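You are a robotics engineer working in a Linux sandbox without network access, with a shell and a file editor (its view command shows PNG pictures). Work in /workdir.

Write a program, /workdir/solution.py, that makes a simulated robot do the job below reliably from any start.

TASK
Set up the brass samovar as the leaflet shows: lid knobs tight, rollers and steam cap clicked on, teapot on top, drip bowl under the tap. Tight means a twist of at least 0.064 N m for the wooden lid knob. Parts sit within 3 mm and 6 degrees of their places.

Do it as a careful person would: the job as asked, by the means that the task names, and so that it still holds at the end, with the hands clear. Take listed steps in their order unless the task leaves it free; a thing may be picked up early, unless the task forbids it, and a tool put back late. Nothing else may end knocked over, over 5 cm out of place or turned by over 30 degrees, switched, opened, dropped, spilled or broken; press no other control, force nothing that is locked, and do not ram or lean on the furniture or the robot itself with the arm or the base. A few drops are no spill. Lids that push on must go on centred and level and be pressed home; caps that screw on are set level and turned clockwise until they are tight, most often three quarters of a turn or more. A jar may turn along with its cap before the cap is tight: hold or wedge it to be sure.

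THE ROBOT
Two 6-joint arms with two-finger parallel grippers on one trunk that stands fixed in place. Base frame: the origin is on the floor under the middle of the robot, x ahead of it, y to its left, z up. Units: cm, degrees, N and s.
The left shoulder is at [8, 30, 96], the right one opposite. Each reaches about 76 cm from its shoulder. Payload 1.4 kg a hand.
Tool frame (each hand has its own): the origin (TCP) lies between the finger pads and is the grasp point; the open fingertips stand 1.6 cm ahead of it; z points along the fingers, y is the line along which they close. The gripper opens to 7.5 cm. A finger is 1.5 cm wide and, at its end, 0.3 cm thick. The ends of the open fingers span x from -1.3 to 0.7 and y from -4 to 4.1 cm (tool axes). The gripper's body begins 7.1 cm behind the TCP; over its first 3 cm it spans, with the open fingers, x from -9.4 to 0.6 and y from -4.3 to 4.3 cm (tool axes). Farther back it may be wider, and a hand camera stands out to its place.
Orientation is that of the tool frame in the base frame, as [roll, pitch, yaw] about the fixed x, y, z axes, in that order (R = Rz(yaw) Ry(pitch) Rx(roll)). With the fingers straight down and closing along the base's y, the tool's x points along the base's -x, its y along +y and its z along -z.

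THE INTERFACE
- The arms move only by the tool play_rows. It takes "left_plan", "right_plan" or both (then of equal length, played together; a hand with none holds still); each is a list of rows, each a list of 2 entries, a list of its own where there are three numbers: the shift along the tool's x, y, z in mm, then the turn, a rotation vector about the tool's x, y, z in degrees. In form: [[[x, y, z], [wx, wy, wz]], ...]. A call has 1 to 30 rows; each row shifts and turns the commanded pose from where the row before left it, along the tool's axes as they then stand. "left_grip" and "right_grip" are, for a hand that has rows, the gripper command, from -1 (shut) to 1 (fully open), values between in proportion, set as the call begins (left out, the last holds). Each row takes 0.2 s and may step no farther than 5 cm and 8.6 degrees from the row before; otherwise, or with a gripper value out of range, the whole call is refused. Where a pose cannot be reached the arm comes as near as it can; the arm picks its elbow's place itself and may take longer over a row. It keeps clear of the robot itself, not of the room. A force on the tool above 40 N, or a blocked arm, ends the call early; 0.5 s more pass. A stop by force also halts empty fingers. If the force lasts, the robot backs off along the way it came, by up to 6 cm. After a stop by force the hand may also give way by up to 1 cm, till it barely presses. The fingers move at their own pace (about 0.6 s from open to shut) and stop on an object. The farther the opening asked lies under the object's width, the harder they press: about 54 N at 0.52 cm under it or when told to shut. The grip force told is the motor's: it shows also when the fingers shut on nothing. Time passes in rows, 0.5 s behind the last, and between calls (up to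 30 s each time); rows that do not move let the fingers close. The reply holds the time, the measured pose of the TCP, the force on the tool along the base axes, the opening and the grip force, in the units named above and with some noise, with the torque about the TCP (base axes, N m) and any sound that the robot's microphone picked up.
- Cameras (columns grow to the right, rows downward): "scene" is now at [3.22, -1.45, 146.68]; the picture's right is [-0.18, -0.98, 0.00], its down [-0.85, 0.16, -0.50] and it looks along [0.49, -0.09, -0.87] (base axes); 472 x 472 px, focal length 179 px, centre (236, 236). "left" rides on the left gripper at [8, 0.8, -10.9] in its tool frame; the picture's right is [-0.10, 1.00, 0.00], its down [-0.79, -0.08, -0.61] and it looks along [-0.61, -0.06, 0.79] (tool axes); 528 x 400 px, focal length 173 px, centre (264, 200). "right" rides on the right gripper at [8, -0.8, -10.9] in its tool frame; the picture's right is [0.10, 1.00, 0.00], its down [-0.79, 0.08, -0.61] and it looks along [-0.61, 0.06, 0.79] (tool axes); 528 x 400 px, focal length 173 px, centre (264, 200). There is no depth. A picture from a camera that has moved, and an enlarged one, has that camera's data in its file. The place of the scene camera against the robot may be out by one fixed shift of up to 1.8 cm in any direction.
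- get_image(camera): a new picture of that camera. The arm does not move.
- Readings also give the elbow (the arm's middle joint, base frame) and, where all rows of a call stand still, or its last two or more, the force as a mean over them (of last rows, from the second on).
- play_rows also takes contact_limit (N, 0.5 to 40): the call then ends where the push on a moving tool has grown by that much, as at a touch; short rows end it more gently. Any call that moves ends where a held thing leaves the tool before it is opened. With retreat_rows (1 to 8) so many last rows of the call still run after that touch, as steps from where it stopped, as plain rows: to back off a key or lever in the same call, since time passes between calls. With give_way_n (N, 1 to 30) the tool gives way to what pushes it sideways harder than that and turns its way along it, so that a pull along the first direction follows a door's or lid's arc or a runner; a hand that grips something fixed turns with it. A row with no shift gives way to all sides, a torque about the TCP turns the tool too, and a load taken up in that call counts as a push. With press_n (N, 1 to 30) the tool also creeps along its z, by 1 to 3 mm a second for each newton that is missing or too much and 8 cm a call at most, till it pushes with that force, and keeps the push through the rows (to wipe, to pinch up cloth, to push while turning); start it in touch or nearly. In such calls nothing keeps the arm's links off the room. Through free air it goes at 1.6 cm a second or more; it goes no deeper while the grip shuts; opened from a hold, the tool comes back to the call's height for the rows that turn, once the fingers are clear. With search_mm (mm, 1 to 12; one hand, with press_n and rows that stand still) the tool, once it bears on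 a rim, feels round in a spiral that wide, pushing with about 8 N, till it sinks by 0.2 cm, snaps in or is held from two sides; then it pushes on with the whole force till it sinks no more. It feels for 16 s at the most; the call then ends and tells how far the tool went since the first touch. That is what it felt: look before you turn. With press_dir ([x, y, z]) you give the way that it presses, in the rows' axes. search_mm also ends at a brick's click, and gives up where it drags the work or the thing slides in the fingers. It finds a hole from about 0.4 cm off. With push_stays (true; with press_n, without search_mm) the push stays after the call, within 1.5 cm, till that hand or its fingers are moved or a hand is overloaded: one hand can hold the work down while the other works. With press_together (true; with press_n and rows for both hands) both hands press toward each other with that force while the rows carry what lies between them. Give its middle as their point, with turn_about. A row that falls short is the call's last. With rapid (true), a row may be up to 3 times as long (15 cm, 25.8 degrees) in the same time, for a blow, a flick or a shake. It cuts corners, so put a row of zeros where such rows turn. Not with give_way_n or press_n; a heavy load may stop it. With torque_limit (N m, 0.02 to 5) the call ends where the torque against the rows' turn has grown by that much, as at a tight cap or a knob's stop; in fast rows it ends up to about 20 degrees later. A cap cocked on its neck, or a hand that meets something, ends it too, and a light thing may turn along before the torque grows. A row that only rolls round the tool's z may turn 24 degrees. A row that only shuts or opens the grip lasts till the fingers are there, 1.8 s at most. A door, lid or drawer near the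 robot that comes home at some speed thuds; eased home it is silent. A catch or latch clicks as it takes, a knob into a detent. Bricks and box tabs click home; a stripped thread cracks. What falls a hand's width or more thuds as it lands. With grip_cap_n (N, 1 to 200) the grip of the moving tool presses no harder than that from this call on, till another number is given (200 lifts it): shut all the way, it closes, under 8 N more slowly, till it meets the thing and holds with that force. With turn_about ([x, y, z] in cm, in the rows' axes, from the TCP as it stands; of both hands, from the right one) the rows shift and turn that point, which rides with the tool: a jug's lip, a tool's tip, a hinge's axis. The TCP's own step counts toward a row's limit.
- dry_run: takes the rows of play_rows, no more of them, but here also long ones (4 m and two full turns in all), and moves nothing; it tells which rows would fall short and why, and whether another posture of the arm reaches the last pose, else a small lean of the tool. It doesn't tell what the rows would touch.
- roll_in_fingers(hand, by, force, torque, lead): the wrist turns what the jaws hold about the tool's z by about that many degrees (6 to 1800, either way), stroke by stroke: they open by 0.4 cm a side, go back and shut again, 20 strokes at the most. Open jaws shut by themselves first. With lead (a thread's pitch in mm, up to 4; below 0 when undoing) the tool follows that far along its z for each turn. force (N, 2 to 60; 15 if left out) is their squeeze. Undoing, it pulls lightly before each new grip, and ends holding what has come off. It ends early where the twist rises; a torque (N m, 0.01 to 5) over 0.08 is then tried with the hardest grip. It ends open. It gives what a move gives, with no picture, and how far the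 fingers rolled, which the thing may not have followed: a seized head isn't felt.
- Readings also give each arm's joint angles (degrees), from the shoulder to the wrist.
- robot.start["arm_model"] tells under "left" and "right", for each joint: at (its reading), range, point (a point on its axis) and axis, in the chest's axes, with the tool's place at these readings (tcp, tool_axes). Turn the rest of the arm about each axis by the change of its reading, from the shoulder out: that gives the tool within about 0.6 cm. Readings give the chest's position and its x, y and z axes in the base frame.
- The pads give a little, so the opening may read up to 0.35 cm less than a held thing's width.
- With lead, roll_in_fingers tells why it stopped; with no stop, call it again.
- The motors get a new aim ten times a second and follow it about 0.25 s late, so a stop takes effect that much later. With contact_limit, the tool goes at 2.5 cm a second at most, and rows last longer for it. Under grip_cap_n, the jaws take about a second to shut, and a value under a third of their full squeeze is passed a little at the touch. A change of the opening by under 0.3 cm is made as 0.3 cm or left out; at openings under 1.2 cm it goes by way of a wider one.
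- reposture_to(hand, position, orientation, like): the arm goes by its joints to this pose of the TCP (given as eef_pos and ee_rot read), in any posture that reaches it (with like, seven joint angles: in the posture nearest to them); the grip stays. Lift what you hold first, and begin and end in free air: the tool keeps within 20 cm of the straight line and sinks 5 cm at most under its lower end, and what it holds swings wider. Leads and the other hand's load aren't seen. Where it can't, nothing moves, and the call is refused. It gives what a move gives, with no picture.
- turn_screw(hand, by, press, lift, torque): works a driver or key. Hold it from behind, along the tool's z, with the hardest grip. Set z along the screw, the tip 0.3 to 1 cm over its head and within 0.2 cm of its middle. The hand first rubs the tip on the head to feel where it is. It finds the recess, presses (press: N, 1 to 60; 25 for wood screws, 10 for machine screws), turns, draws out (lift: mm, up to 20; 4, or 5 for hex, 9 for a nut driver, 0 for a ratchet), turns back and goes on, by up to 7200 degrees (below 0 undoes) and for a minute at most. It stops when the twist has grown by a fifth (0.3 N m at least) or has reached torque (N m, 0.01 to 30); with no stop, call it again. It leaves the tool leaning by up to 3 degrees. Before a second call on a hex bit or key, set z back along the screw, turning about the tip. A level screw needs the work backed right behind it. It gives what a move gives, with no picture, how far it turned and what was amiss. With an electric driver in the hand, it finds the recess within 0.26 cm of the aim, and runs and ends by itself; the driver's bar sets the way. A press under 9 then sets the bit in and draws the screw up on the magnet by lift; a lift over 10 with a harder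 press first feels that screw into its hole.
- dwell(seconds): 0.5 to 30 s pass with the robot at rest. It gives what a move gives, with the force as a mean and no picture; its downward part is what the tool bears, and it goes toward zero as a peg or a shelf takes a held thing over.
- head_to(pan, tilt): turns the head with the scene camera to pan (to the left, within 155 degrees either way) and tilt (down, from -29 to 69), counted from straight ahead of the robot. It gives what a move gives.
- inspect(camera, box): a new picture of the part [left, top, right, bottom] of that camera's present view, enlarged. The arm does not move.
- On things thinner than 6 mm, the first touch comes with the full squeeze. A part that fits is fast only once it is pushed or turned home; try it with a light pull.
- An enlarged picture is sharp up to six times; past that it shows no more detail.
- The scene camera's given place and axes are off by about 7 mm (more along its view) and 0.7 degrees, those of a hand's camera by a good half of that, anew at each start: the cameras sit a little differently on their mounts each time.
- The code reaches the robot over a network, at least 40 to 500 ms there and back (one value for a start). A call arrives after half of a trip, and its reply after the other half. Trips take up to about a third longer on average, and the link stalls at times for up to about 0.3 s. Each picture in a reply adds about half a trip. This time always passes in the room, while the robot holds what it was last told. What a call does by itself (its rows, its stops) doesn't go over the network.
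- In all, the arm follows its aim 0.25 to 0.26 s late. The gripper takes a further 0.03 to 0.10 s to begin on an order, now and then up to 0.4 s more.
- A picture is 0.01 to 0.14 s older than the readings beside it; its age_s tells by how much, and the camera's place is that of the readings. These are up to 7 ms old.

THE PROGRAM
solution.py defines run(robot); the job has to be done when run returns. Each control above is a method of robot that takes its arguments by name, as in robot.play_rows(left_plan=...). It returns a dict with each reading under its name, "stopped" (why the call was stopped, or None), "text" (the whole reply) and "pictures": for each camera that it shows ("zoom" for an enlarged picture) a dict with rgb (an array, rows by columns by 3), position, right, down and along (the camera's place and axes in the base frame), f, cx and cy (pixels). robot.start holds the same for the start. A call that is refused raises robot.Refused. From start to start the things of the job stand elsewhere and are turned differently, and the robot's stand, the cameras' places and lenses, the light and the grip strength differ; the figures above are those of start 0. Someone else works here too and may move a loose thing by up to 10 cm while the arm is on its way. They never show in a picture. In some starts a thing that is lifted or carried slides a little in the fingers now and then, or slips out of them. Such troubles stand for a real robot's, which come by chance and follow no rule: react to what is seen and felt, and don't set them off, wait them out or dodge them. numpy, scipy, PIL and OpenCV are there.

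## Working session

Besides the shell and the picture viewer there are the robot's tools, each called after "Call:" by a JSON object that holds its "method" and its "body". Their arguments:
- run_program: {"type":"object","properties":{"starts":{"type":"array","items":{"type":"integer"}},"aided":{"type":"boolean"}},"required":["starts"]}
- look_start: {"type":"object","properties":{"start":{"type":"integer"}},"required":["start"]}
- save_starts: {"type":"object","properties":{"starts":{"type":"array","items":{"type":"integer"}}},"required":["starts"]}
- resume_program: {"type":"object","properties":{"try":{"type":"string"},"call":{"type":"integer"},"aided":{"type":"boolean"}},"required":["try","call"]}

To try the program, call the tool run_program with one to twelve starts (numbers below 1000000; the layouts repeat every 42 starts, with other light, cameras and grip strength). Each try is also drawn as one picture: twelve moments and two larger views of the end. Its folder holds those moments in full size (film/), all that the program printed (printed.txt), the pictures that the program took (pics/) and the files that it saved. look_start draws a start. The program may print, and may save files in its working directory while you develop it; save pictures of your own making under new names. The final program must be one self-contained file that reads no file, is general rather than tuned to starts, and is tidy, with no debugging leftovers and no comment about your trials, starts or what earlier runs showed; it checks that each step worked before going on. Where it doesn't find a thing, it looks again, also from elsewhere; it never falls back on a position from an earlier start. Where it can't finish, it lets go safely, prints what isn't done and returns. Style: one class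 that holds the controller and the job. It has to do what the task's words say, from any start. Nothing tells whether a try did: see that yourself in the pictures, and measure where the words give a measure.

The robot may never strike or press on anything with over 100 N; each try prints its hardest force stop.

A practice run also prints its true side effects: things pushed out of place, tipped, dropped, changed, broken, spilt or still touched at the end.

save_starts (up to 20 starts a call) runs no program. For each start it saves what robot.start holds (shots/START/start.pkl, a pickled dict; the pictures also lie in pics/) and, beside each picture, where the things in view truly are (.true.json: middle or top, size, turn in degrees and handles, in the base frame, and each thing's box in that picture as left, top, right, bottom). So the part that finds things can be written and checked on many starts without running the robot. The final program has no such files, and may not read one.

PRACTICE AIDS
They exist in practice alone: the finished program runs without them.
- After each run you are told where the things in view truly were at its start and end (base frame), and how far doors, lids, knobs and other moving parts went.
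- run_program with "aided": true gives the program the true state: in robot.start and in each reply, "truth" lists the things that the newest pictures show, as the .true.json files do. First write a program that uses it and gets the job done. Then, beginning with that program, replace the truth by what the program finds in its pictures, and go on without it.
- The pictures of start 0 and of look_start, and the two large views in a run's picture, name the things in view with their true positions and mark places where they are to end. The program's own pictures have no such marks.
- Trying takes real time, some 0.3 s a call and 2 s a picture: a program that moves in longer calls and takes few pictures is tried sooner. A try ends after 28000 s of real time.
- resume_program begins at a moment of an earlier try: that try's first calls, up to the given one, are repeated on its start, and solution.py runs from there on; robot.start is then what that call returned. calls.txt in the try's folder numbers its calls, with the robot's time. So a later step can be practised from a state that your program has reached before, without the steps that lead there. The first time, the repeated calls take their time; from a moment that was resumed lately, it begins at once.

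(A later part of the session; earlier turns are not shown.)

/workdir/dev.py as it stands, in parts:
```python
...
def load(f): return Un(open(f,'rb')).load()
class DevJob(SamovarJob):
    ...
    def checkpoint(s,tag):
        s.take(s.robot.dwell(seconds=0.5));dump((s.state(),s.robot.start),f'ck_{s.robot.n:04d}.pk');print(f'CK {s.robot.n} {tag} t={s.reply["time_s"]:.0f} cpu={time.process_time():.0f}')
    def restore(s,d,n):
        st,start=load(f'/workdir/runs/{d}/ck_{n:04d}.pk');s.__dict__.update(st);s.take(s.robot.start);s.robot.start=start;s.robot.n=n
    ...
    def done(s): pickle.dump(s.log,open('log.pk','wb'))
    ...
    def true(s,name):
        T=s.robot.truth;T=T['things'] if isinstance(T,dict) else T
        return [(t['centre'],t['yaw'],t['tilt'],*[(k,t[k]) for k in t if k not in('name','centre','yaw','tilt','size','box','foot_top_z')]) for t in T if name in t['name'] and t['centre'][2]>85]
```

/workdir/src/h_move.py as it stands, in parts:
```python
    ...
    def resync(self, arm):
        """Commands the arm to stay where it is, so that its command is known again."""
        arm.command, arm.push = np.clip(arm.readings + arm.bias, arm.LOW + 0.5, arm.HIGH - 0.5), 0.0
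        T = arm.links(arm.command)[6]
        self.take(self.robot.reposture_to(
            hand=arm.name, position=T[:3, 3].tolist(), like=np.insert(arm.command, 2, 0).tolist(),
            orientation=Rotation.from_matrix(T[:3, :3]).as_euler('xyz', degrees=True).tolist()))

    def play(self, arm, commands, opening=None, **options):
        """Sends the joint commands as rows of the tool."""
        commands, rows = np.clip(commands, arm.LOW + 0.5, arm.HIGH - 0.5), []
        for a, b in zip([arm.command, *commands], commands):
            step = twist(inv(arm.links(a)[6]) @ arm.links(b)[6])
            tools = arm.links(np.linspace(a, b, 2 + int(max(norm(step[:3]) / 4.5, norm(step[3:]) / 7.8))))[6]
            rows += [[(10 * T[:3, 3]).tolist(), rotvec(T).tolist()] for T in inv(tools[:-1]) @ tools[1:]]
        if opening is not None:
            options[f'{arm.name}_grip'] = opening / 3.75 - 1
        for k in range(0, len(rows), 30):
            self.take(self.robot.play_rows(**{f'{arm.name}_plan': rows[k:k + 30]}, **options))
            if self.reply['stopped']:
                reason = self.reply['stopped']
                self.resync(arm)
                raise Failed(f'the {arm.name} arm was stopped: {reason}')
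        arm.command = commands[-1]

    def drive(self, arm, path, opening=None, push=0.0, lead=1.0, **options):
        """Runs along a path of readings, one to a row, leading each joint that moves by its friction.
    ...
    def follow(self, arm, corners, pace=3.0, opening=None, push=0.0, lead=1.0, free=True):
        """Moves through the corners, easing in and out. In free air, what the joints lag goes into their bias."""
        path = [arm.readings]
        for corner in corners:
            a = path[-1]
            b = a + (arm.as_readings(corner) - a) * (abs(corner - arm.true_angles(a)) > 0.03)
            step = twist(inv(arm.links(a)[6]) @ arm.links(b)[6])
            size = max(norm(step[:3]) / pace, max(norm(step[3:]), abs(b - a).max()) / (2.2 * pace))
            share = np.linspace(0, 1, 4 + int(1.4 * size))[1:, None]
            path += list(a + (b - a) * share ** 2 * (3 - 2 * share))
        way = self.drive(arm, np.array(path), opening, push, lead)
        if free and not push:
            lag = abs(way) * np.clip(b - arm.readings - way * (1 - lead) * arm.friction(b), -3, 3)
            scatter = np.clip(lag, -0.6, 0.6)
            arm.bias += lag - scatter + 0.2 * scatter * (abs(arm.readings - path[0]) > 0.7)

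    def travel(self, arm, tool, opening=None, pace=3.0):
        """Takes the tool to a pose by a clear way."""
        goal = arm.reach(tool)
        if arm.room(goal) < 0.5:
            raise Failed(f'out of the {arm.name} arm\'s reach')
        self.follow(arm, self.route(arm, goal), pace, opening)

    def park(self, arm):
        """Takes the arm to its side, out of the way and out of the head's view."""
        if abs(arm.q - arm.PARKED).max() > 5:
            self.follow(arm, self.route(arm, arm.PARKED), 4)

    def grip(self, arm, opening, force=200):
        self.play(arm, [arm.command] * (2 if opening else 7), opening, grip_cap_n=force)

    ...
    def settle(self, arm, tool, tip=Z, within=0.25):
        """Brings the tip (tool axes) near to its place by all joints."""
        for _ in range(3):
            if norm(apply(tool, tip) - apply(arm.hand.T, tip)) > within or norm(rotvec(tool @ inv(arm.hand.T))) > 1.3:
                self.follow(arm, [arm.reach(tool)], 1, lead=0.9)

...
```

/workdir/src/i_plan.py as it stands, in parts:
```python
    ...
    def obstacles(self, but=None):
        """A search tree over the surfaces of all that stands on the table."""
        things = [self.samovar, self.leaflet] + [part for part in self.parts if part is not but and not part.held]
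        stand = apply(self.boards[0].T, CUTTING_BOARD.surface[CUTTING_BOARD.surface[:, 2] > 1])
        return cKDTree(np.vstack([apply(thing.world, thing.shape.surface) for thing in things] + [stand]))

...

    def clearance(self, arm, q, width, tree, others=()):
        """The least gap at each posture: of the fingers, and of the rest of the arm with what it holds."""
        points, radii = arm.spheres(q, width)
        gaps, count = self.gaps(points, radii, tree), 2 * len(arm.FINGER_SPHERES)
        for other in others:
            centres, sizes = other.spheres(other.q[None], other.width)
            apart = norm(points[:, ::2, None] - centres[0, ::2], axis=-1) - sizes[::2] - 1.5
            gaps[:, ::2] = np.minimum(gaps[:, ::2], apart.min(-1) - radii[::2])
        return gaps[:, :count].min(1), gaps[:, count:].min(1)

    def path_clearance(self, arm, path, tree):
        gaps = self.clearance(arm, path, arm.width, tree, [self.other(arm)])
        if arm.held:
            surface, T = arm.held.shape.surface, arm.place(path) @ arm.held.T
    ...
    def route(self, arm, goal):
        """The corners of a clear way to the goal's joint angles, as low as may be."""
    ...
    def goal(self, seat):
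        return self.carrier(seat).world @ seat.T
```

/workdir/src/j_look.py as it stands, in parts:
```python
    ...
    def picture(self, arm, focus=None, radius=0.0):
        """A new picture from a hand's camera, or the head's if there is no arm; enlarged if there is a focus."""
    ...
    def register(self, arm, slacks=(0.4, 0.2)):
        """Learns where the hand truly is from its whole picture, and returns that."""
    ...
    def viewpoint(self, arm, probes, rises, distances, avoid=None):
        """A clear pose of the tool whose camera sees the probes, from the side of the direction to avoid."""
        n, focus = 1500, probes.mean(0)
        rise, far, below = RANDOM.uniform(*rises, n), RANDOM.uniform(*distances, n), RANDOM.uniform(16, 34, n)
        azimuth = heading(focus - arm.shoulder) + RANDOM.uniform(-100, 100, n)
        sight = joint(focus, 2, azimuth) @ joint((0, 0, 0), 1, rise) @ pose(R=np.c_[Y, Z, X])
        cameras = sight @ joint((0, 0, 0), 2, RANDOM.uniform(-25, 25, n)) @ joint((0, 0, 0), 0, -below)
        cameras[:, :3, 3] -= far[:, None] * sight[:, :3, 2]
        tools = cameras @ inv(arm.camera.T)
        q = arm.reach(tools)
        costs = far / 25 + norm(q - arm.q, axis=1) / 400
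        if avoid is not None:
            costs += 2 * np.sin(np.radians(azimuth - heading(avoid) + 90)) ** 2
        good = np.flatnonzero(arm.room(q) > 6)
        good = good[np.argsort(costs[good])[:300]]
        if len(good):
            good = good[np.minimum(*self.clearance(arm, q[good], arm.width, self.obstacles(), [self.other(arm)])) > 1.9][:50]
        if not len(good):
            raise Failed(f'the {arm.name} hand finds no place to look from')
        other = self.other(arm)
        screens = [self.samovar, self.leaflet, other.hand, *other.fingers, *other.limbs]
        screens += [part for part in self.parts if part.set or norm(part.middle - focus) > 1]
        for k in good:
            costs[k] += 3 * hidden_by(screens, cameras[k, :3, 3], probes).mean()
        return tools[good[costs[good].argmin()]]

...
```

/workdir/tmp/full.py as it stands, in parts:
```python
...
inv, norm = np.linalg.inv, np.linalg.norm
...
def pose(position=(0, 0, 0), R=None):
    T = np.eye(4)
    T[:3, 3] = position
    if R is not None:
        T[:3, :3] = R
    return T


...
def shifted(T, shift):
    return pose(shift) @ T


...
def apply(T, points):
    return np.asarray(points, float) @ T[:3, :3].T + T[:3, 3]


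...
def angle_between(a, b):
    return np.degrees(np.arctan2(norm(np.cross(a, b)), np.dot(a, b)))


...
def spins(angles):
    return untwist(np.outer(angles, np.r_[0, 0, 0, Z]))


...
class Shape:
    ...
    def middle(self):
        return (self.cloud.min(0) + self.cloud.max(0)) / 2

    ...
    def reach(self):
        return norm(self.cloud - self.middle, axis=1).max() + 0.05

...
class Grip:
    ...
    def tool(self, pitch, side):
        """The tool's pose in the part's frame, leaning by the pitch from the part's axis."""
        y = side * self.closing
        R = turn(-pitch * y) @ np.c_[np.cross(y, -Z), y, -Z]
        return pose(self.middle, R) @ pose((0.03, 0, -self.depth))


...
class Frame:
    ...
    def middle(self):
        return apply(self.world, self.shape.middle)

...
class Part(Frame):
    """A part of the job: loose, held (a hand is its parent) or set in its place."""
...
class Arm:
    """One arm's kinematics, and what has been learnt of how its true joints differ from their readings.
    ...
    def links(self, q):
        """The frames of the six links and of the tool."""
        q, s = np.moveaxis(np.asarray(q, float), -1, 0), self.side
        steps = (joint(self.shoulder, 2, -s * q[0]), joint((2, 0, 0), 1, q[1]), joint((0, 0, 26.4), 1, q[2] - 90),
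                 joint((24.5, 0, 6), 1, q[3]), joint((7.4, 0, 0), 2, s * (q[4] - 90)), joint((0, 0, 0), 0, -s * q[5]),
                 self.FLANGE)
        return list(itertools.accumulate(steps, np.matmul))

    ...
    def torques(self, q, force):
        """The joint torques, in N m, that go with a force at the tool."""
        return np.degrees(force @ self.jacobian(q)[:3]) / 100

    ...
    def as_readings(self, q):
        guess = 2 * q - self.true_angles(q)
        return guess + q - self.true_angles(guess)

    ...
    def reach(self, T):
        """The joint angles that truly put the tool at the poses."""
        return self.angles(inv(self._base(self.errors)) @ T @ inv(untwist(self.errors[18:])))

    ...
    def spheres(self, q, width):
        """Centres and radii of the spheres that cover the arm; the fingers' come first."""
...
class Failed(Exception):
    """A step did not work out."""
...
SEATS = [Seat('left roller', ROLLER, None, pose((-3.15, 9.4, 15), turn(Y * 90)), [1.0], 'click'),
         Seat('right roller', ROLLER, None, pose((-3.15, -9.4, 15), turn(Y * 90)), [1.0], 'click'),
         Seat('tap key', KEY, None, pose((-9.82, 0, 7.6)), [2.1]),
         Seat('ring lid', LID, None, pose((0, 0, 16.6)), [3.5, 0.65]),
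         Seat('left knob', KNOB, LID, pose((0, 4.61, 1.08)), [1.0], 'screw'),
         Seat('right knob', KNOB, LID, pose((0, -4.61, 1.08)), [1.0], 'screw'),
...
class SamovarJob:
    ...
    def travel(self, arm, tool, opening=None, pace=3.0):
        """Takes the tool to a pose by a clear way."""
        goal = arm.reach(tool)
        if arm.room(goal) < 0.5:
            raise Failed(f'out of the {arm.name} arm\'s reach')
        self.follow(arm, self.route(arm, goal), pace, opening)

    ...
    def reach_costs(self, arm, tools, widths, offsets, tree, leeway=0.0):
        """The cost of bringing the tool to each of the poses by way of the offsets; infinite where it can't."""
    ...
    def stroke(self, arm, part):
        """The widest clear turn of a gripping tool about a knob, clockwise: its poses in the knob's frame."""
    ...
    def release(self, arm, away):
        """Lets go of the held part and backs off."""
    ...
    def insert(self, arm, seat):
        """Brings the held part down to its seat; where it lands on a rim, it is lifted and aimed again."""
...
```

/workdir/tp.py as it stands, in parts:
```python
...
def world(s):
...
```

Call:
{"method": "resume_program", "body": {"try": "020_start0", "call": 312, "aided": true}}

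```text
start 0: the program ran to its end; ended at 752 s after 63 calls; force stops 2, the hardest at 102 N; side effects: none; picture: runs/021_start0/film.png
truly, at the start (base frame, cm): brass charcoal samovar middle [53.0, -8.0, 84.3], turned -90.0 degrees; brass ring lid middle [50.0, 13.3, 76.2], turned 20.0 degrees; brass tap key middle [62.8, 25.3, 77.0], turned -145.0 degrees; flue cap middle [53.9, -28.4, 76.2], turned 178.0 degrees; brass crown middle [42.7, -30.0, 78.0], turned 178.0 degrees; little blue teapot middle [46.1, -52.2, 77.5], turned -25.0 degrees; little teapot lid middle [37.2, -19.4, 75.9], turned -63.0 degrees; brass drip bowl middle [53.6, -36.2, 76.5], turned 178.0 degrees; wooden lid knob middle [54.7, 30.2, 76.2], turned 116.0 degrees; wooden handle roller middle [43.7, 24.7, 75.8], turned 90.0 degrees; wooden lid knob middle [35.8, 32.0, 75.2], turned -167.0 degrees; wooden handle roller middle [53.5, 24.7, 75.8], turned 90.0 degrees; small steam cap middle [50.0, -23.1, 75.7], turned 178.0 degrees; striped cutting board middle [48.5, 19.5, 75.3], turned 0.0 degrees; dark green enamel board middle [47.9, -34.8, 74.5], turned 178.0 degrees
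truly, at the end (base frame, cm): brass charcoal samovar middle [53.0, -8.1, 84.3], turned -90.0 degrees; brass ring lid middle [56.5, -8.1, 91.8], turned -94.0 degrees; brass tap key middle [46.6, -8.1, 84.6], turned -90.0 degrees; flue cap middle [53.9, -28.4, 76.2], turned 178.0 degrees; brass crown middle [42.7, -30.0, 78.0], turned 178.0 degrees; little blue teapot middle [46.1, -52.2, 77.5], turned -25.0 degrees; little teapot lid middle [37.2, -19.4, 75.9], turned -63.0 degrees; brass drip bowl middle [53.6, -36.2, 76.5], turned 178.0 degrees; wooden handle roller middle [56.3, 1.4, 89.0], turned 90.0 degrees; wooden lid knob middle [56.8, -3.5, 93.1], turned 46.0 degrees; wooden handle roller middle [56.4, -17.4, 89.0], turned -90.0 degrees; striped cutting board middle [48.5, 19.5, 75.3], turned 0.0 degrees; dark green enamel board middle [47.9, -34.8, 74.5], turned 178.0 degrees; samovar leaflet middle [76.4, 20.0, 87.3], turned -90.0 degrees
313 start w 1.95 F [-1.4, 0.9, 0.1] M [-0.07, -0.08, -0.01] [([56.6, -3.4, 93.1], 48.0, 0)] [([56.4, -8.0, 91.8], -92.0, 0)]
offset [ 0.08 -0.05  0.26]
317 released w 3.15 F [-4.4, 2.7, -1.9] M [-0.03, -0.05, 0.01] [([56.5, -3.3, 93.1], 48.0, 0)] [([56.4, -7.9, 91.8], -92.0, 0)]
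stroke 22.0 21 55.0
330 half w 0.0 F [-1.4, 1.2, 0.4] M [0.01, 0.02, 0.01] [([56.8, -3.5, 93.1], 46.0, 0)] [([56.4, -8.1, 91.8], -95.0, 0)]
332 stroke 0 w 0.0 F [-2.3, 1.0, 0.0] M [0.0, -0.05, 0.02] [([56.8, -3.5, 93.1], 46.0, 0)] [([56.4, -8.1, 91.8], -95.0, 0)]
   err [-1.56 -0.05  0.33] [-3.07  1.95  1.65] [-4.31  2.77 -1.07]
350 stroke 1 w 0.0 F [-2.0, 1.9, 0.3] M [0.05, -0.04, 0.03] [([56.8, -3.5, 93.1], 46.0, 0)] [([56.4, -8.1, 91.8], -95.0, 0)]
   err [-10.04  10.51  -4.47] [-10.8   11.91  -7.36] [-13.21  14.99 -10.87]
373 stroke 2 w 0.0 F [0.8, 1.2, 1.4] M [0.02, -0.03, 0.0] [([56.8, -3.5, 93.1], 46.0, 0)] [([56.5, -8.1, 91.8], -94.0, 0)]
   err [-8.98  7.67 -3.46] [-8.22  6.65 -9.06] [-13.4    9.48 -14.89]
Traceback (most recent call last):
  File "solution.py", line 27, in run
    J.follow(arm,[arm.q],1.5,free=False);J.grip(arm,3.15)
    ~~~~~~~~^^^^^^^^^^^^^^^^^^^^^^^^^^^^
  File "/workdir/tmp/full.py", line 1091, in follow
    way = self.drive(arm, np.array(path), opening, push, lead)
  File "/workdir/tmp/full.py", line 1078, in drive
    self.play(arm, commands + commands[-1:], opening, **options)
    ~~~~~~~~~^^^^^^^^^^^^^^^^^^^^^^^^^^^^^^^^^^^^^^^^^^^^^^^^^^^
  File "/workdir/dev.py", line 32, in play
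    try: super().play(arm,commands,opening,**o)
         ~~~~~~~~~~~~^^^^^^^^^^^^^^^^^^^^^^^^^^
  File "/workdir/tmp/full.py", line 1065, in play
    raise Failed(f'the {arm.name} arm was stopped: {reason}')
dv.Failed: the left arm was stopped: stopped in row 7 (left hand): the force on the tool passed its limit at 40 N (the readings are from after the stop); the commanded pose is now the measured one
```

```bash
cd /workdir && python3 - <<'EOF'
import pickle,numpy as np
np.set_printoptions(precision=1,suppress=True,linewidth=200,floatmode='fixed',sign=' ')
L=pickle.load(open('runs/021_start0/log.pk','rb'))
for l in L[:22]: print(l['n'],'r',l['r'],'c-r',l['c']-l['r'],'b',l['bias'])
EOF
sed -n 313,335p runs/021_start0/calls.txt | cut -c1-260
```

```text
314 r [ 29.1  49.8  49.9  38.4  68.6 -25.5] c-r [ 0.0 -0.2  0.3 -0.7  0.1  0.1] b [-0.0 -0.1 -0.1 -0.1  0.1 -0.0]
315 r [ 29.1  49.8  50.0  38.2  68.6 -25.4] c-r [ 0.1 -0.2  0.3 -0.4  0.1 -0.0] b [-0.0 -0.1 -0.1 -0.1  0.1 -0.0]
316 r [ 29.1  51.3  43.1  43.8  68.6 -25.5] c-r [-0.0  0.5 -0.0  0.2  0.1  0.0] b [-0.0 -0.1 -0.1 -0.1  0.1 -0.0]
318 r [  39.4   56.0   34.4   52.6  123.0   26.5] c-r [ 4.5  4.1 -3.8  0.8 12.8 14.7] b [-0.0 -0.2  0.1 -0.2  0.1 -0.0]
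320 r [  39.6   60.3   29.6   54.4  115.8   20.8] c-r [ 7.0  2.1 -0.6 -2.9 22.4 23.0] b [ 2.5  2.3 -2.4 -0.1  2.6  2.5]
321 r [  39.4   63.0   21.0   60.8  111.5   16.7] c-r [  9.6  -4.0  11.3 -11.1  29.3  29.6] b [ 4.9  1.3 -0.5 -1.8  5.1  5.0]
322 r [  39.2   64.5   17.4   63.6  110.0   15.2] c-r [ 12.2  -8.0  17.6 -16.6  33.3  33.7] b [ 7.3 -1.2  2.0 -4.3  7.6  7.5]
324 r [  39.2   64.3   18.9   63.0  109.7   14.9] c-r [ 14.6 -12.0  25.4 -23.6  36.2  36.5] b [ 9.7 -3.7  4.5 -6.8 10.2 10.0]
325 r [  39.1   64.7   16.6   64.7  109.2   14.3] c-r [ 17.0 -14.7  30.2 -27.7  39.1  39.5] b [12.1 -6.1  7.1 -9.2 12.6 12.4]
326 r [  39.1   64.7   16.5   64.8  109.2   14.3] c-r [ 19.4 -17.2  32.8 -30.3  41.5  41.9] b [ 14.5  -8.5   9.6 -11.8  15.0  14.8]
327 r [  39.1   64.7   16.5   64.8  108.6   14.0] c-r [ 21.9 -19.6  35.2 -32.8  44.5  44.6] b [ 16.9 -10.9  12.0 -14.2  17.4  17.2]
328 r [  39.0   64.9   15.9   65.8  108.9   13.5] c-r [ 22.0 -19.8  35.8 -33.8  44.2  45.1] b [ 19.3 -13.3  14.4 -16.6  19.8  19.6]
329 r [ 34.0  61.5  17.4  70.2  91.3   1.9] c-r [ 18.9 -38.0  76.4 -77.2  17.8  14.2] b [ 19.3 -13.3  14.4 -16.6  19.8  19.6]
331 r [32.3 63.5 18.5 72.9 83.5 -7.5] c-r [ 10.9 -15.3  30.3 -37.7 -18.7 -21.9] b [ 19.3 -13.3  14.4 -16.6  19.8  19.6]
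333 r [32.3 63.8 17.8 73.6 83.5 -7.4] c-r [ 19.3 -13.6  15.1 -17.3  19.7  19.6] b [ 19.3 -13.3  14.4 -16.6  19.8  19.6]
334 r [32.3 64.3 16.5 74.2 83.5 -7.4] c-r [ 19.3 -14.2  16.4 -17.9  19.7  19.6] b [ 19.3 -13.3  14.4 -16.6  19.8  19.6]
336 r [ 31.4  59.3  29.8  66.1  80.4 -11.4] c-r [ 11.7 -11.7  11.2 -26.9 -16.3 -17.9] b [ 19.3 -13.3  14.4 -16.6  19.8  19.6]
337 r [  42.0   42.6   58.8   48.1  130.1   39.9] c-r [ 18.9   6.3 -14.6 -15.0  23.0  18.6] b [ 16.8 -10.9  11.9 -19.1  17.2  17.1]
338 r [  42.0   42.7   58.1   49.7  130.0   39.9] c-r [ 18.8   6.1 -13.7 -16.7  23.0  18.6] b [ 16.8 -10.9  11.9 -19.1  17.2  17.1]
339 r [  42.9   40.8   62.0   48.8  131.4   39.5] c-r [ 19.1  10.4 -20.1 -14.5  24.0  19.5] b [ 18.0  -8.5   9.3 -17.8  19.6  17.6]
340 r [  43.3   39.0   66.7   46.4  133.7   37.6] c-r [ 19.1  14.7 -27.3  -9.9  24.3  22.3] b [ 18.4  -6.0   6.8 -15.6  22.2  18.5]
341 r [  43.7   36.0   77.0   40.3  135.6   38.6] c-r [ 18.8  18.9 -33.8  -6.3  23.5  23.9] b [ 18.4  -3.5   4.3 -13.1  23.3  21.0]
313 571.3 s get_image
314 573.2 s play_rows
315 574.5 s play_rows
316 576.7 s play_rows
317 576.9 s get_image
318 581.8 s play_rows
319 582.0 s get_image
320 585.0 s play_rows
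321 586.1 s play_rows
322 587.1 s play_rows
323 588.0 s play_rows
324 589.6 s play_rows
325 590.6 s play_rows
326 591.5 s play_rows
327 592.5 s play_rows
328 596.2 s play_rows
329 598.2 s play_rows
330 598.5 s get_image
331 600.3 s play_rows
332 600.5 s get_image
333 601.5 s play_rows
334 602.9 s play_rows
335 603.9 s play_rows
```

```bash
cd /workdir && cat > solution.py <<'EOF'
import sys;sys.path.insert(0,'/workdir')
from dev import *
def run(robot):
    J=DevJob(robot);J.restore('020_start0',312);seat=SEATS[4];arm=J.arms[0];part=arm.held
    try:
        J.release(arm,[2*Z])
        part.T=pose(part.T[:3,3]);base=part.T.copy()
        sc,holds=J.stroke(arm,part);tools=base@holds
        print(J.arms[1].q,J.arms[1].hand.T)
        print(arm.reach(tools)[::4])
        J.travel(arm,shifted(tools[0],2*Z));print(J.reply['text']);print({k:v for k,v in J.reply.items() if k not in('text','pictures') and not k.startswith(('left','right','chest'))})
    except Exception: traceback.print_exc(file=sys.stdout)
    J.done()
EOF
python3 -c "import dv"
```

```text
(no output)
```

Call:
{"method": "resume_program", "body": {"try": "020_start0", "call": 312}}

```text
start 0: the program ran to its end; ended at 581 s after 4 calls; force stops 0; side effects: samovar knob2 is still touched; picture: runs/022_start0/film.png
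truly, at the start (base frame, cm): brass charcoal samovar middle [53.0, -8.0, 84.3], turned -90.0 degrees; brass ring lid middle [50.0, 13.3, 76.2], turned 20.0 degrees; brass tap key middle [62.8, 25.3, 77.0], turned -145.0 degrees; flue cap middle [53.9, -28.4, 76.2], turned 178.0 degrees; brass crown middle [42.7, -30.0, 78.0], turned 178.0 degrees; little blue teapot middle [46.1, -52.2, 77.5], turned -25.0 degrees; little teapot lid middle [37.2, -19.4, 75.9], turned -63.0 degrees; brass drip bowl middle [53.6, -36.2, 76.5], turned 178.0 degrees; wooden lid knob middle [54.7, 30.2, 76.2], turned 116.0 degrees; wooden handle roller middle [43.7, 24.7, 75.8], turned 90.0 degrees; wooden lid knob middle [35.8, 32.0, 75.2], turned -167.0 degrees; wooden handle roller middle [53.5, 24.7, 75.8], turned 90.0 degrees; small steam cap middle [50.0, -23.1, 75.7], turned 178.0 degrees; striped cutting board middle [48.5, 19.5, 75.3], turned 0.0 degrees; dark green enamel board middle [47.9, -34.8, 74.5], turned 178.0 degrees
truly, at the end (base frame, cm): brass charcoal samovar middle [53.0, -8.0, 84.3], turned -90.0 degrees; brass ring lid middle [56.4, -8.1, 91.8], turned -92.0 degrees; brass tap key middle [46.6, -8.1, 84.6], turned -91.0 degrees; flue cap middle [53.9, -28.4, 76.2], turned 178.0 degrees; brass crown middle [42.7, -30.0, 78.0], turned 178.0 degrees; little blue teapot middle [46.1, -52.2, 77.5], turned -25.0 degrees; little teapot lid middle [37.2, -19.4, 75.9], turned -63.0 degrees; brass drip bowl middle [53.6, -36.2, 76.5], turned 178.0 degrees; wooden handle roller middle [56.4, 1.4, 89.0], turned 90.0 degrees; wooden lid knob middle [56.6, -3.5, 93.1], turned 47.0 degrees; wooden handle roller middle [56.4, -17.4, 89.0], turned -90.0 degrees; striped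 cutting board middle [48.5, 19.5, 75.3], turned 0.0 degrees; samovar leaflet middle [76.4, 20.0, 87.3], turned -90.0 degrees; dark green enamel board middle [47.9, -34.8, 74.5], turned 178.0 degrees
[ 14.28   8.18 114.4   -6.11  70.76  22.72] [[ -0.58  -0.34   0.74  49.18]
 [  0.21   0.81   0.54 -12.17]
 [ -0.78   0.47  -0.4  100.91]
 [  0.     0.     0.     1.  ]]
[[ 43.93  56.91  40.54  47.06 133.86  43.78]
 [ 40.81  42.76  68.48  20.51 118.03  22.75]
 [ 36.4   37.87  77.99  10.57  98.8    6.81]
 [ 31.54  38.16  77.54  10.91  78.55  -7.69]
 [ 27.25  43.72  66.91  21.78  59.49 -23.93]
 [ 24.31  60.04  34.69  51.31  44.07 -45.78]]
time_s: 581.0
left_eef_pos: [55.91, -2.58, 96.4]
left_ee_rot: [171.9, 47.5, 174.8]
left_contact_force: [-0.7, 1.3, 0.3]
left_torque: [0.02, 0.05, 0.0]
left_grip_width: 3.15
left_finger_force: 0.1
left_joint angles: [40.1, 56.2, 0.0, 34.0, 52.1, 122.2, 27.2]
left_elbow: [24.29, 14.59, 110.7]
left hand out of reach, approached as far as the arm can: row 18 (row 18: the arm would meet the other arm; short by 0.4 cm and 5.0 degrees)
right_eef_pos: [49.41, -10.04, 100.08]
right_ee_rot: [130.8, 48.1, 162.1]
right_contact_force: [0.0, 0.4, 0.1]
right_torque: [-0.02, -0.02, 0.01]
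right_grip_width: 6.91
right_finger_force: 0.0
right_joint angles: [15.4, 7.7, 0.0, 114.8, -4.5, 68.5, 23.2]
right_elbow: [11.3, -28.51, 122.19]
left joints allow a turn about the tool's z of: [0.0, -90.0]
chest position: [-0.0, 0.0, 96.0]
chest axes: [[1.0, 0.0, 0.0], [0.0, 1.0, 0.0], [0.0, 0.0, 1.0]]
head pan, tilt: [0.1, 56.0]
{'stopped': None, 'time_s': 581.0, 'head pan, tilt': [0.1, 56.0]}
```

```bash
cd /workdir && python3 - <<'EOF'
import re
p='src/h_move.py';s=open(p).read()
s=s.replace("""            if self.reply['stopped']:
                reason = self.reply['stopped']
                self.resync(arm)
                raise Failed(f'the {arm.name} arm was stopped: {reason}')
        arm.command = commands[-1]
""","""            trouble = self.reply['stopped'] or 'out of reach' in self.reply['text'] and 'a pose was out of reach'
            if trouble:
                self.resync(arm)
                raise Failed(f'the {arm.name} arm was stopped: {trouble}')
        arm.command = commands[-1]
        if abs(arm.command - arm.readings).max() > 6 + arm.push:
            self.resync(arm)
            raise Failed(f'the {arm.name} arm did not follow')
""")
s=s.replace("""        arm.command, arm.push = np.clip(arm.readings + arm.bias, arm.LOW + 0.5, arm.HIGH - 0.5), 0.0
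        T = arm.links(arm.command)[6]
""","""        arm.push, arm.bias = 0.0, np.zeros(6)
        arm.command = np.clip(arm.readings + arm.torques(arm.q, Z * arm.load) / arm.STIFFNESS, arm.LOW + 0.5, arm.HIGH - 0.5)
        T = arm.links(arm.command)[6]
""")
s=s.replace("""            arm.bias += lag - scatter + 0.2 * scatter * (abs(arm.readings - path[0]) > 0.7)
""","""            arm.bias = np.clip(arm.bias + lag - scatter + 0.2 * scatter * (abs(arm.readings - path[0]) > 0.7), -2.5, 2.5)
""")
s=s.replace("""        self.follow(arm, self.route(arm, goal), pace, opening)
""","""        if self.apart(arm, goal[None]).min() < 1:
            self.park(self.other(arm))
        self.follow(arm, self.route(arm, goal), pace, opening)
""")
s=s.replace("""            self.follow(arm, self.route(arm, arm.PARKED), 4)
""","""            self.follow(arm, self.route(arm, arm.PARKED), 4)
            self.resync(arm)
""")
open(p,'w').write(s)
p='src/i_plan.py';s=open(p).read()
s=s.replace('''    def clearance(self, arm, q, width, tree, others=()):
        """The least gap at each posture: of the fingers, and of the rest of the arm with what it holds."""
        points, radii = arm.spheres(q, width)
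        gaps, count = self.gaps(points, radii, tree), 2 * len(arm.FINGER_SPHERES)
        for other in others:
            centres, sizes = other.spheres(other.q[None], other.width)
            apart = norm(points[:, ::2, None] - centres[0, ::2], axis=-1) - sizes[::2] - 1.5
            gaps[:, ::2] = np.minimum(gaps[:, ::2], apart.min(-1) - radii[::2])
        return gaps[:, :count].min(1), gaps[:, count:].min(1)

    def path_clearance(self, arm, path, tree):
        gaps = self.clearance(arm, path, arm.width, tree, [self.other(arm)])
''','''    def clearance(self, arm, q, width, tree):
        """The least gap at each posture: of the fingers, and of the rest of the arm."""
        gaps, count = self.gaps(*arm.spheres(q, width), tree), 2 * len(arm.FINGER_SPHERES)
        return gaps[:, :count].min(1), gaps[:, count:].min(1)

    def apart(self, arm, q):
        """How far the arm keeps from the other at each posture, beyond what the robot itself asks for."""
        other, thinned = self.other(arm), np.r_[0:2 * len(arm.FINGER_SPHERES):4, 2 * len(arm.FINGER_SPHERES) - 1, -29:0]
        (points, radii), (centres, sizes) = arm.spheres(q, arm.width), other.spheres(other.q[None], other.width)
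        gaps = norm(points[:, thinned, None] - centres[0, thinned], axis=-1) - sizes[thinned] - radii[thinned, None]
        return gaps.min((1, 2)) - 2

    def path_clearance(self, arm, path, tree):
        """The least gap at each posture, of the arm and what it holds."""
        gaps = *self.clearance(arm, path, arm.width, tree), self.apart(arm, path)
''')
open(p,'w').write(s)
p='src/j_look.py';s=open(p).read()
s=s.replace("good = good[np.minimum(*self.clearance(arm, q[good], arm.width, self.obstacles(), [self.other(arm)])) > 1.9][:50]","good = good[self.path_clearance(arm, q[good], self.obstacles()) > 1.9][:50]")
open(p,'w').write(s)
EOF
python3 -c "
from dv import *
a=Arm('left');p,r=a.spheres(a.PARKED[None],3);print(len(r),len(a.FINGER_SPHERES),len(a.PALM_SPHERES))"
cat > solution.py <<'EOF'
import sys;sys.path.insert(0,'/workdir')
from dev import *
def run(robot):
    J=DevJob(robot);J.restore('020_start0',312);seat=SEATS[4];arm=J.arms[0];part=arm.held
    def tell(tag):
        J.picture(arm);r=J.reply
        print(J.robot.n,tag,'w',arm.width,'F',r['left_contact_force'],'M',r['left_torque'],[(k[0],k[1],k[2],*k[3:]) for k in J.true('knob')],[k[:3] for k in J.true('ring lid')])
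    try:
        tell('start')
        J.release(arm,[2*Z]);tell('released')
        part.T=pose(part.T[:3,3]);base=part.T.copy()
        sc,holds=J.stroke(arm,part);print('stroke',sc,len(holds),angle_between(holds[0][:3,2],-Z))
        tools=base@holds
        print('apart',J.apart(arm,arm.reach(tools)))
        J.park(J.arms[1])
        J.travel(arm,shifted(tools[0],2*Z));J.register(arm)
        for k in range(5):
            J.settle(arm,shifted(tools[0],1.6*Z))
            J.follow(arm,[arm.reach(tools[0])],0.8);J.settle(arm,tools[0],within=0.18)
            e0=apply(arm.hand.T,Z*1.1)-apply(tools[0],Z*1.1)
            J.grip(arm,0,6)
            path=np.array([arm.as_readings(q) for q in arm.reach(tools)])
            h=len(path)//2
            J.drive(arm,path[:h+1],push=1.5);e1=apply(arm.hand.T,Z*1.1)-apply(tools[h],Z*1.1)
            if k==0:tell('half')
            J.drive(arm,path[h:],push=1.5);e2=apply(arm.hand.T,Z*1.1)-apply(tools[-1],Z*1.1)
            tell(f'stroke {k}');print('   err',e0,e1,e2)
            J.follow(arm,[arm.q],1.5,free=False);J.grip(arm,3.15)
            J.follow(arm,[arm.reach(shifted(tools[-1],1.6*Z))],1)
            J.drive(arm,np.array([arm.as_readings(q) for q in arm.reach(shifted(tools[::-1],1.6*Z))]))
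        tell('end');J.checkpoint('5 strokes')
    except Exception: traceback.print_exc(file=sys.stdout)
    J.done()
EOF
python3 -c "import dv"
```

```text
119 45 20
```

Call:
{"method": "resume_program", "body": {"try": "020_start0", "call": 312, "aided": true}}

```text
start 0: the program ran to its end; ended at 739 s after 74 calls; force stops 0; side effects: none; picture: runs/023_start0/film.png
truly, at the start (base frame, cm): brass charcoal samovar middle [53.0, -8.0, 84.3], turned -90.0 degrees; brass ring lid middle [50.0, 13.3, 76.2], turned 20.0 degrees; brass tap key middle [62.8, 25.3, 77.0], turned -145.0 degrees; flue cap middle [53.9, -28.4, 76.2], turned 178.0 degrees; brass crown middle [42.7, -30.0, 78.0], turned 178.0 degrees; little blue teapot middle [46.1, -52.2, 77.5], turned -25.0 degrees; little teapot lid middle [37.2, -19.4, 75.9], turned -63.0 degrees; brass drip bowl middle [53.6, -36.2, 76.5], turned 178.0 degrees; wooden lid knob middle [54.7, 30.2, 76.2], turned 116.0 degrees; wooden handle roller middle [43.7, 24.7, 75.8], turned 90.0 degrees; wooden lid knob middle [35.8, 32.0, 75.2], turned -167.0 degrees; wooden handle roller middle [53.5, 24.7, 75.8], turned 90.0 degrees; small steam cap middle [50.0, -23.1, 75.7], turned 178.0 degrees; striped cutting board middle [48.5, 19.5, 75.3], turned 0.0 degrees; dark green enamel board middle [47.9, -34.8, 74.5], turned 178.0 degrees
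truly, at the end (base frame, cm): brass charcoal samovar middle [53.0, -8.0, 84.3], turned -90.0 degrees; brass ring lid middle [56.4, -8.0, 91.8], turned -90.0 degrees; flue cap middle [53.9, -28.4, 76.2], turned 178.0 degrees; brass crown middle [42.7, -30.0, 78.0], turned 178.0 degrees; little blue teapot middle [46.1, -52.2, 77.5], turned -25.0 degrees; little teapot lid middle [37.2, -19.4, 75.9], turned -63.0 degrees; brass drip bowl middle [53.6, -36.2, 76.5], turned 178.0 degrees; wooden handle roller middle [56.4, 1.4, 89.0], turned 90.0 degrees; wooden lid knob middle [56.4, -3.4, 93.0], turned -89.0 degrees; wooden handle roller middle [56.4, -17.4, 89.0], turned -90.0 degrees; striped cutting board middle [48.5, 19.5, 75.3], turned 0.0 degrees; samovar leaflet middle [76.4, 20.0, 87.3], turned -90.0 degrees; dark green enamel board middle [47.9, -34.8, 74.5], turned 178.0 degrees
313 start w 1.95 F [-1.4, 0.9, 0.1] M [-0.07, -0.08, -0.01] [([56.6, -3.4, 93.1], 48.0, 0)] [([56.4, -8.0, 91.8], -92.0, 0)]
317 released w 3.15 F [-4.7, 2.3, -1.0] M [-0.01, -0.02, -0.01] [([56.5, -3.3, 93.1], 48.0, 0)] [([56.4, -7.9, 91.8], -92.0, 0)]
stroke 22.0 21 55.0
apart [-6.74 -6.28 -5.22 -4.03 -2.83 -1.99 -1.89 -1.66 -1.36 -0.98 -0.57 -0.27  0.07  0.44  0.83  1.24  1.66  1.95  2.23  2.52  2.83]
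329 half w 2.06 F [2.1, -2.5, 1.4] M [-0.01, -0.01, 0.08] [([56.6, -3.3, 93.1], 2.0, 0)] [([56.4, -7.9, 91.8], -92.0, 0)]
331 stroke 0 w 2.06 F [-4.8, 1.4, 0.5] M [-0.03, 0.01, 0.06] [([56.5, -3.3, 93.1], -48.0, 0)] [([56.4, -7.9, 91.8], -92.0, 0)]
   err [-0.03 -0.06  0.13] [0.19 0.07 0.01] [ 0.07 -0.05 -0.09]
341 stroke 1 w 2.08 F [-5.2, 1.6, -1.0] M [0.01, -0.09, 0.03] [([56.3, -3.3, 93.1], -150.0, 0)] [([56.4, -7.9, 91.8], -89.0, 0)]
   err [-0.01  0.02 -0.08] [-0.14  0.13 -0.65] [-0.19  0.11 -0.73]
354 stroke 2 w 2.1 F [-3.5, 0.3, 0.8] M [-0.04, 0.01, 0.07] [([56.4, -3.3, 93.1], 108.0, 0)] [([56.4, -7.9, 91.8], -90.0, 0)]
   err [0.04 0.14 0.02] [ 0.07  0.01 -0.04] [-0.06 -0.09 -0.13]
366 stroke 3 w 2.12 F [-7.8, 1.5, -0.2] M [-0.05, -0.04, 0.05] [([56.4, -3.3, 93.1], 9.0, 0)] [([56.4, -7.9, 91.8], -90.0, 0)]
   err [-0.04  0.09 -0.28] [-0.04  0.18 -0.48] [-0.13  0.05 -0.64]
380 stroke 4 w 2.08 F [-4.3, 0.5, 0.1] M [-0.01, 0.0, 0.02] [([56.3, -3.3, 93.0], -89.0, 0)] [([56.3, -7.9, 91.8], -90.0, 0)]
   err [0.07 0.05 0.09] [-0.01  0.09 -0.91] [-0.15 -0.03 -0.98]
385 end w 3.17 F [0.6, -1.5, 0.3] M [0.0, 0.05, -0.06] [([56.4, -3.4, 93.0], -89.0, 0)] [([56.4, -8.0, 91.8], -90.0, 0)]
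CK 386 5 strokes t=739 cpu=3
```

```bash
cd /workdir && cat > solution.py <<'EOF'
import sys;sys.path.insert(0,'/workdir')
from dev import *
def run(robot):
    J=DevJob(robot);J.restore('023_start0',386);seat=SEATS[4];arm=J.arms[0];part=min([p for p in J.parts if p.kind is KNOB],key=lambda p:-p.middle[2])
    def tell(tag):
        J.picture(arm);r=J.reply
        print(J.robot.n,tag,'w',arm.width,'M',r['left_torque'],[(k[0],k[1],k[2],*k[3:]) for k in J.true('knob')],[k[:3] for k in J.true('ring lid')])
    try:
        base=part.T.copy()
        sc,holds=J.stroke(arm,part);tools=base@holds
        for k in range(8):
            J.settle(arm,shifted(tools[0],1.6*Z))
            J.follow(arm,[arm.reach(tools[0])],0.8);J.settle(arm,tools[0],within=0.18)
            e0=apply(arm.hand.T,Z*1.1)-apply(tools[0],Z*1.1)
            J.grip(arm,0,6)
            path=np.array([arm.as_readings(q) for q in arm.reach(tools)])
            J.drive(arm,path,push=0.3);e2=apply(arm.hand.T,Z*1.1)-apply(tools[-1],Z*1.1)
            tell(f'stroke {k}');print('   err',e0,e2,(arm.command-arm.readings))
            J.follow(arm,[arm.q],1.5,free=False);J.grip(arm,3.15)
            J.follow(arm,[arm.reach(shifted(tools[-1],1.6*Z))],1)
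            J.drive(arm,np.array([arm.as_readings(q) for q in arm.reach(shifted(tools[::-1],1.6*Z))]))
            if k%2: J.checkpoint('more strokes')
    except Exception: traceback.print_exc(file=sys.stdout)
    J.done()
EOF
python3 -c "import dv"
```

```text
(no output)
```

Call:
{"method": "resume_program", "body": {"try": "023_start0", "call": 386, "aided": true}}

```text
start 0: the program ran to its end; ended at 921 s after 77 calls; force stops 0; side effects: none; picture: runs/024_start0/film.png
truly, at the start (base frame, cm): brass charcoal samovar middle [53.0, -8.0, 84.3], turned -90.0 degrees; brass ring lid middle [50.0, 13.3, 76.2], turned 20.0 degrees; brass tap key middle [62.8, 25.3, 77.0], turned -145.0 degrees; flue cap middle [53.9, -28.4, 76.2], turned 178.0 degrees; brass crown middle [42.7, -30.0, 78.0], turned 178.0 degrees; little blue teapot middle [46.1, -52.2, 77.5], turned -25.0 degrees; little teapot lid middle [37.2, -19.4, 75.9], turned -63.0 degrees; brass drip bowl middle [53.6, -36.2, 76.5], turned 178.0 degrees; wooden lid knob middle [54.7, 30.2, 76.2], turned 116.0 degrees; wooden handle roller middle [43.7, 24.7, 75.8], turned 90.0 degrees; wooden lid knob middle [35.8, 32.0, 75.2], turned -167.0 degrees; wooden handle roller middle [53.5, 24.7, 75.8], turned 90.0 degrees; small steam cap middle [50.0, -23.1, 75.7], turned 178.0 degrees; striped cutting board middle [48.5, 19.5, 75.3], turned 0.0 degrees; dark green enamel board middle [47.9, -34.8, 74.5], turned 178.0 degrees
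truly, at the end (base frame, cm): brass charcoal samovar middle [53.0, -8.0, 84.3], turned -90.0 degrees; brass ring lid middle [56.3, -8.0, 91.8], turned -95.0 degrees; brass tap key middle [46.6, -8.0, 84.6], turned -92.0 degrees; flue cap middle [53.9, -28.4, 76.2], turned 178.0 degrees; brass crown middle [42.7, -30.0, 78.0], turned 178.0 degrees; little blue teapot middle [46.1, -52.2, 77.5], turned -25.0 degrees; little teapot lid middle [37.2, -19.4, 75.9], turned -63.0 degrees; brass drip bowl middle [53.6, -36.2, 76.5], turned 178.0 degrees; wooden handle roller middle [56.4, 1.4, 89.0], turned 90.0 degrees; wooden lid knob middle [56.7, -3.4, 92.9], turned 63.0 degrees; wooden handle roller middle [56.4, -17.4, 89.0], turned -90.0 degrees; striped cutting board middle [48.5, 19.5, 75.3], turned 0.0 degrees; samovar leaflet middle [76.4, 20.0, 87.3], turned -90.0 degrees; dark green enamel board middle [47.9, -34.8, 74.5], turned 178.0 degrees
393 stroke 0 w 2.04 M [-0.02, -0.04, 0.02] [([56.5, -3.3, 93.0], 170.0, 0)] [([56.4, -7.9, 91.8], -91.0, 0)]
   err [-0.02  0.05 -0.05] [ 0.04 -0.02 -0.16] [-0.11  1.61 -1.87  1.67 -0.09 -0.65]
404 stroke 1 w 2.1 M [0.02, -0.06, 0.03] [([56.5, -3.3, 93.0], 68.0, 0)] [([56.4, -7.9, 91.8], -91.0, 0)]
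   err [-0.21  0.18 -0.41] [-0.01  0.17 -1.  ] [-0.13  1.3  -2.14  1.1  -0.66 -0.26]
CK 409 more strokes t=795 cpu=2
416 stroke 2 w 2.1 M [0.0, -0.04, 0.08] [([56.7, -3.4, 93.0], -32.0, 0)] [([56.3, -8.0, 91.8], -94.0, 0)]
   err [-0.    0.02  0.04] [ 0.17  0.13 -0.12] [-0.15  1.73 -2.14  1.65 -1.12 -0.55]
430 stroke 3 w 2.04 M [-0.07, -0.05, 0.01] [([56.5, -3.4, 92.9], -119.0, 0)] [([56.4, -8.0, 91.8], -91.0, 0)]
   err [-0.06 -0.01  0.17] [-0.01 -0.07 -0.13] [-0.3   1.98 -2.57  1.95 -0.76 -0.75]
CK 435 more strokes t=858 cpu=2
445 stroke 4 w 2.08 M [0.0, -0.08, 0.05] [([56.5, -3.3, 92.9], 140.0, 0)] [([56.3, -7.9, 91.8], -92.0, 0)]
   err [ 0.09  0.21 -0.17] [-0.03  0.04 -0.18] [-0.27  1.52 -1.91  1.63 -0.99 -0.62]
459 stroke 5 w 2.06 M [0.04, 0.04, 0.1] [([56.7, -3.4, 92.9], 62.0, 0)] [([56.3, -8.0, 91.8], -95.0, 0)]
   err [ 0.02  0.21 -0.23] [ 0.14  0.24 -0.26] [-0.03  2.18 -3.45  3.17 -1.04 -1.01]
Traceback (most recent call last):
  File "solution.py", line 20, in run
    J.follow(arm,[arm.reach(shifted(tools[-1],1.6*Z))],1)
    ~~~~~~~~^^^^^^^^^^^^^^^^^^^^^^^^^^^^^^^^^^^^^^^^^^^^^
  File "/workdir/tmp/full.py", line 1095, in follow
    way = self.drive(arm, np.array(path), opening, push, lead)
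  File "/workdir/tmp/full.py", line 1082, in drive
    self.play(arm, commands + commands[-1:], opening, **options)
    ~~~~~~~~~^^^^^^^^^^^^^^^^^^^^^^^^^^^^^^^^^^^^^^^^^^^^^^^^^^^
  File "/workdir/dev.py", line 32, in play
    try: super().play(arm,commands,opening,**o)
         ~~~~~~~~~~~~^^^^^^^^^^^^^^^^^^^^^^^^^^
  File "/workdir/tmp/full.py", line 1070, in play
    raise Failed(f'the {arm.name} arm did not follow')
dv.Failed: the left arm did not follow
```

```bash
cd /workdir && cat tp.py | head -40; echo ----; cat t6.py
```

```text
"""offline planner test on true layouts"""
from dv import *
def world(s):
    J=SamovarJob(None);tr=truth(s);g=lambda n:[t for t in tr if n in t['name']]
    t=g('charcoal')[0];J.samovar=Frame(upright((*t['centre'][:2],74),t['yaw']+90)@pose((3.4,0,0)),SAMOVAR)
    J.boards=[Frame(upright((*g(n)[0]['centre'][:2],74),g(n)[0]['yaw']),sh) for n,sh in(('cutting',CUTTING_BOARD),('green',GREEN_BOARD))]
    b=J.boards[0].T[:3,3];J.table=Frame(pose((b[0]-16,J.samovar.T[1,3],74)),TABLE);J.leaflet=Frame(pose(b+[21,5,0]),LEAFLET)
    seen=set()
    for t in tr:
        k=NAMES.get(t['name'])
        if not k:continue
        tilt=90 if k is ROLLER else t['tilt'] if t['tilt']>60 else 0
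        c=np.array(t['centre']);c[2]=J.floor(c)
        J.parts.append(Part(k,shifted(k.resting(tilt,t['yaw']+90),c)))
    for a in J.arms:a.moved_to(np.array([-69,0,90,80,90,0.]));a.opened_to(7.5)
    return J
def desc(J,arm,T):
    return f"az{heading(T[:3,2]):4.0f} t{angle_between(T[:3,2],-Z):3.0f}"
if __name__=='__main__':
  for s in [int(a) for a in sys.argv[1:]]:
    J=world(s);print('==',s,J.samovar.T[:2,3]);t0=time.time();out=''
    for seat in SEATS:
        c=[p for p in J.parts if p.kind is seat.kind and not p.set]
        if not c:
            p=Part(seat.kind,J.goal(seat));p.set=True;J.parts.append(p);out+=f' {seat.name}:-';continue
        p=c[0];out+=f' | {seat.name}:';t1=time.time()
        for leg in range(4):
            cost,arm,grip,tool,stop=J.plan(p,seat)
            out+=f" {arm.name[0].upper()}{cost:.1f}t{angle_between(tool[:3,2],-Z):.0f}"
            if stop is None or cost>1e3:break
            p.T=stop
        p.T=J.goal(seat);p.set=True
    print(out,round(time.time()-t0),'s')
----
from tp import *
for s in range(0,20,2):
    J=world(s);out=f'{s} {J.samovar.T[:2,3].round()}'
    J.parts=[]
    for seat in SEATS[:4]:
        p=Part(seat.kind,J.goal(seat));p.set=True;J.parts.append(p)
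    for seat in SEATS[4:6]:
        tree=J.obstacles();g=KNOB.grips[0];out+=' |'
        for arm in J.arms:
            out+=' '+arm.name[0]+':'
            for pitch in (10,20,30,40,50,60):
                tools=J.goal(seat)@spins(np.arange(0,360,5))@g.tool(pitch,1)
                ok=np.isfinite(J.reach_costs(arm,tools,np.full(len(tools),g.opening),[],tree))
                best=run=0
                for o in np.r_[ok,ok]: run=run+1 if o else 0;best=max(best,run)
                out+=f'{5*best:4d}'
        p=Part(seat.kind,J.goal(seat));p.set=True;J.parts.append(p)
    print(out)
```

```bash
cd /workdir && cat > t6.py <<'EOF'
from tp import *
for s in range(0,20):
    J=world(s)
    if J.samovar.T[0,3]<55 and s%4:continue
    out=f'{s:2d} {J.samovar.T[:2,3].round()}'
    J.parts=[]
    for seat in SEATS[:4]:
        p=Part(seat.kind,J.goal(seat));p.set=True;J.parts.append(p)
    for seat,arm in zip(SEATS[4:6],J.arms):
        tree=J.obstacles();g=KNOB.grips[0];out+=' |'
        for pitch in (30,40,50,55,60,65,70,75):
            tools=J.goal(seat)@spins(np.arange(0,360,5))@g.tool(pitch,1)
            ok=J.reach_costs(arm,tools,np.full(len(tools),g.opening),[],tree)<1.6
            ok&=np.nan_to_num(arm.reach(tools)[:,2])>42
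            best=run=0
            for o in np.r_[ok,ok]: run=run+1 if o else 0;best=max(best,run)
            out+=f'{5*best:4d}'
        p=Part(seat.kind,J.goal(seat));p.set=True;J.parts.append(p)
    print(out)
EOF
python3 t6.py
```

```text
 0 [56. -8.] |   0  30  90 100 105 110 100 105 |  85 100 105 105 105 100 100 100
 1 [ 55. -13.] |   0   0  70  90 100 110 110 110 |  90 100 100 100 100  95  90  90
 2 [ 56. -10.] |   0   0  80  95 100 105 100 100 | 100 110 110 110 110 105 100 100
 4 [ 45. -12.] |  75 115 125 130 130 130 120 120 | 140 135 125 120 120 110 105 100
 8 [52. -3.] |  75 110 115 115 120 120 110 110 | 110 120 115 115 120 115 110 105
10 [58. -9.] |   0   0  70  85  95 100  95 100 |  65  95 100 105 105 100  95 100
11 [63. -3.] |   0   0  65  80  95 100  90  95 |   0   0  75  85  90  85  85  90
12 [56. -7.] |   0  45  95 105 110 110 105 105 |  80 100 100 105 105 100  95  95
13 [58. -8.] |   0   0  75  90 100 105  95 100 |  75 100 100 105 105 100 100 100
15 [62. -4.] |   0   0  65  80  90  95  90  95 |   0  50  85  90  95  95  90  95
16 [42. -8.] | 145 145 140 140 140 140 125 125 | 145 140 130 125 125 115 110 105
19 [57.  1.] |   0  95 100 105 105 105 100 100 |   0  85 100 105 110 105 100 105
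```

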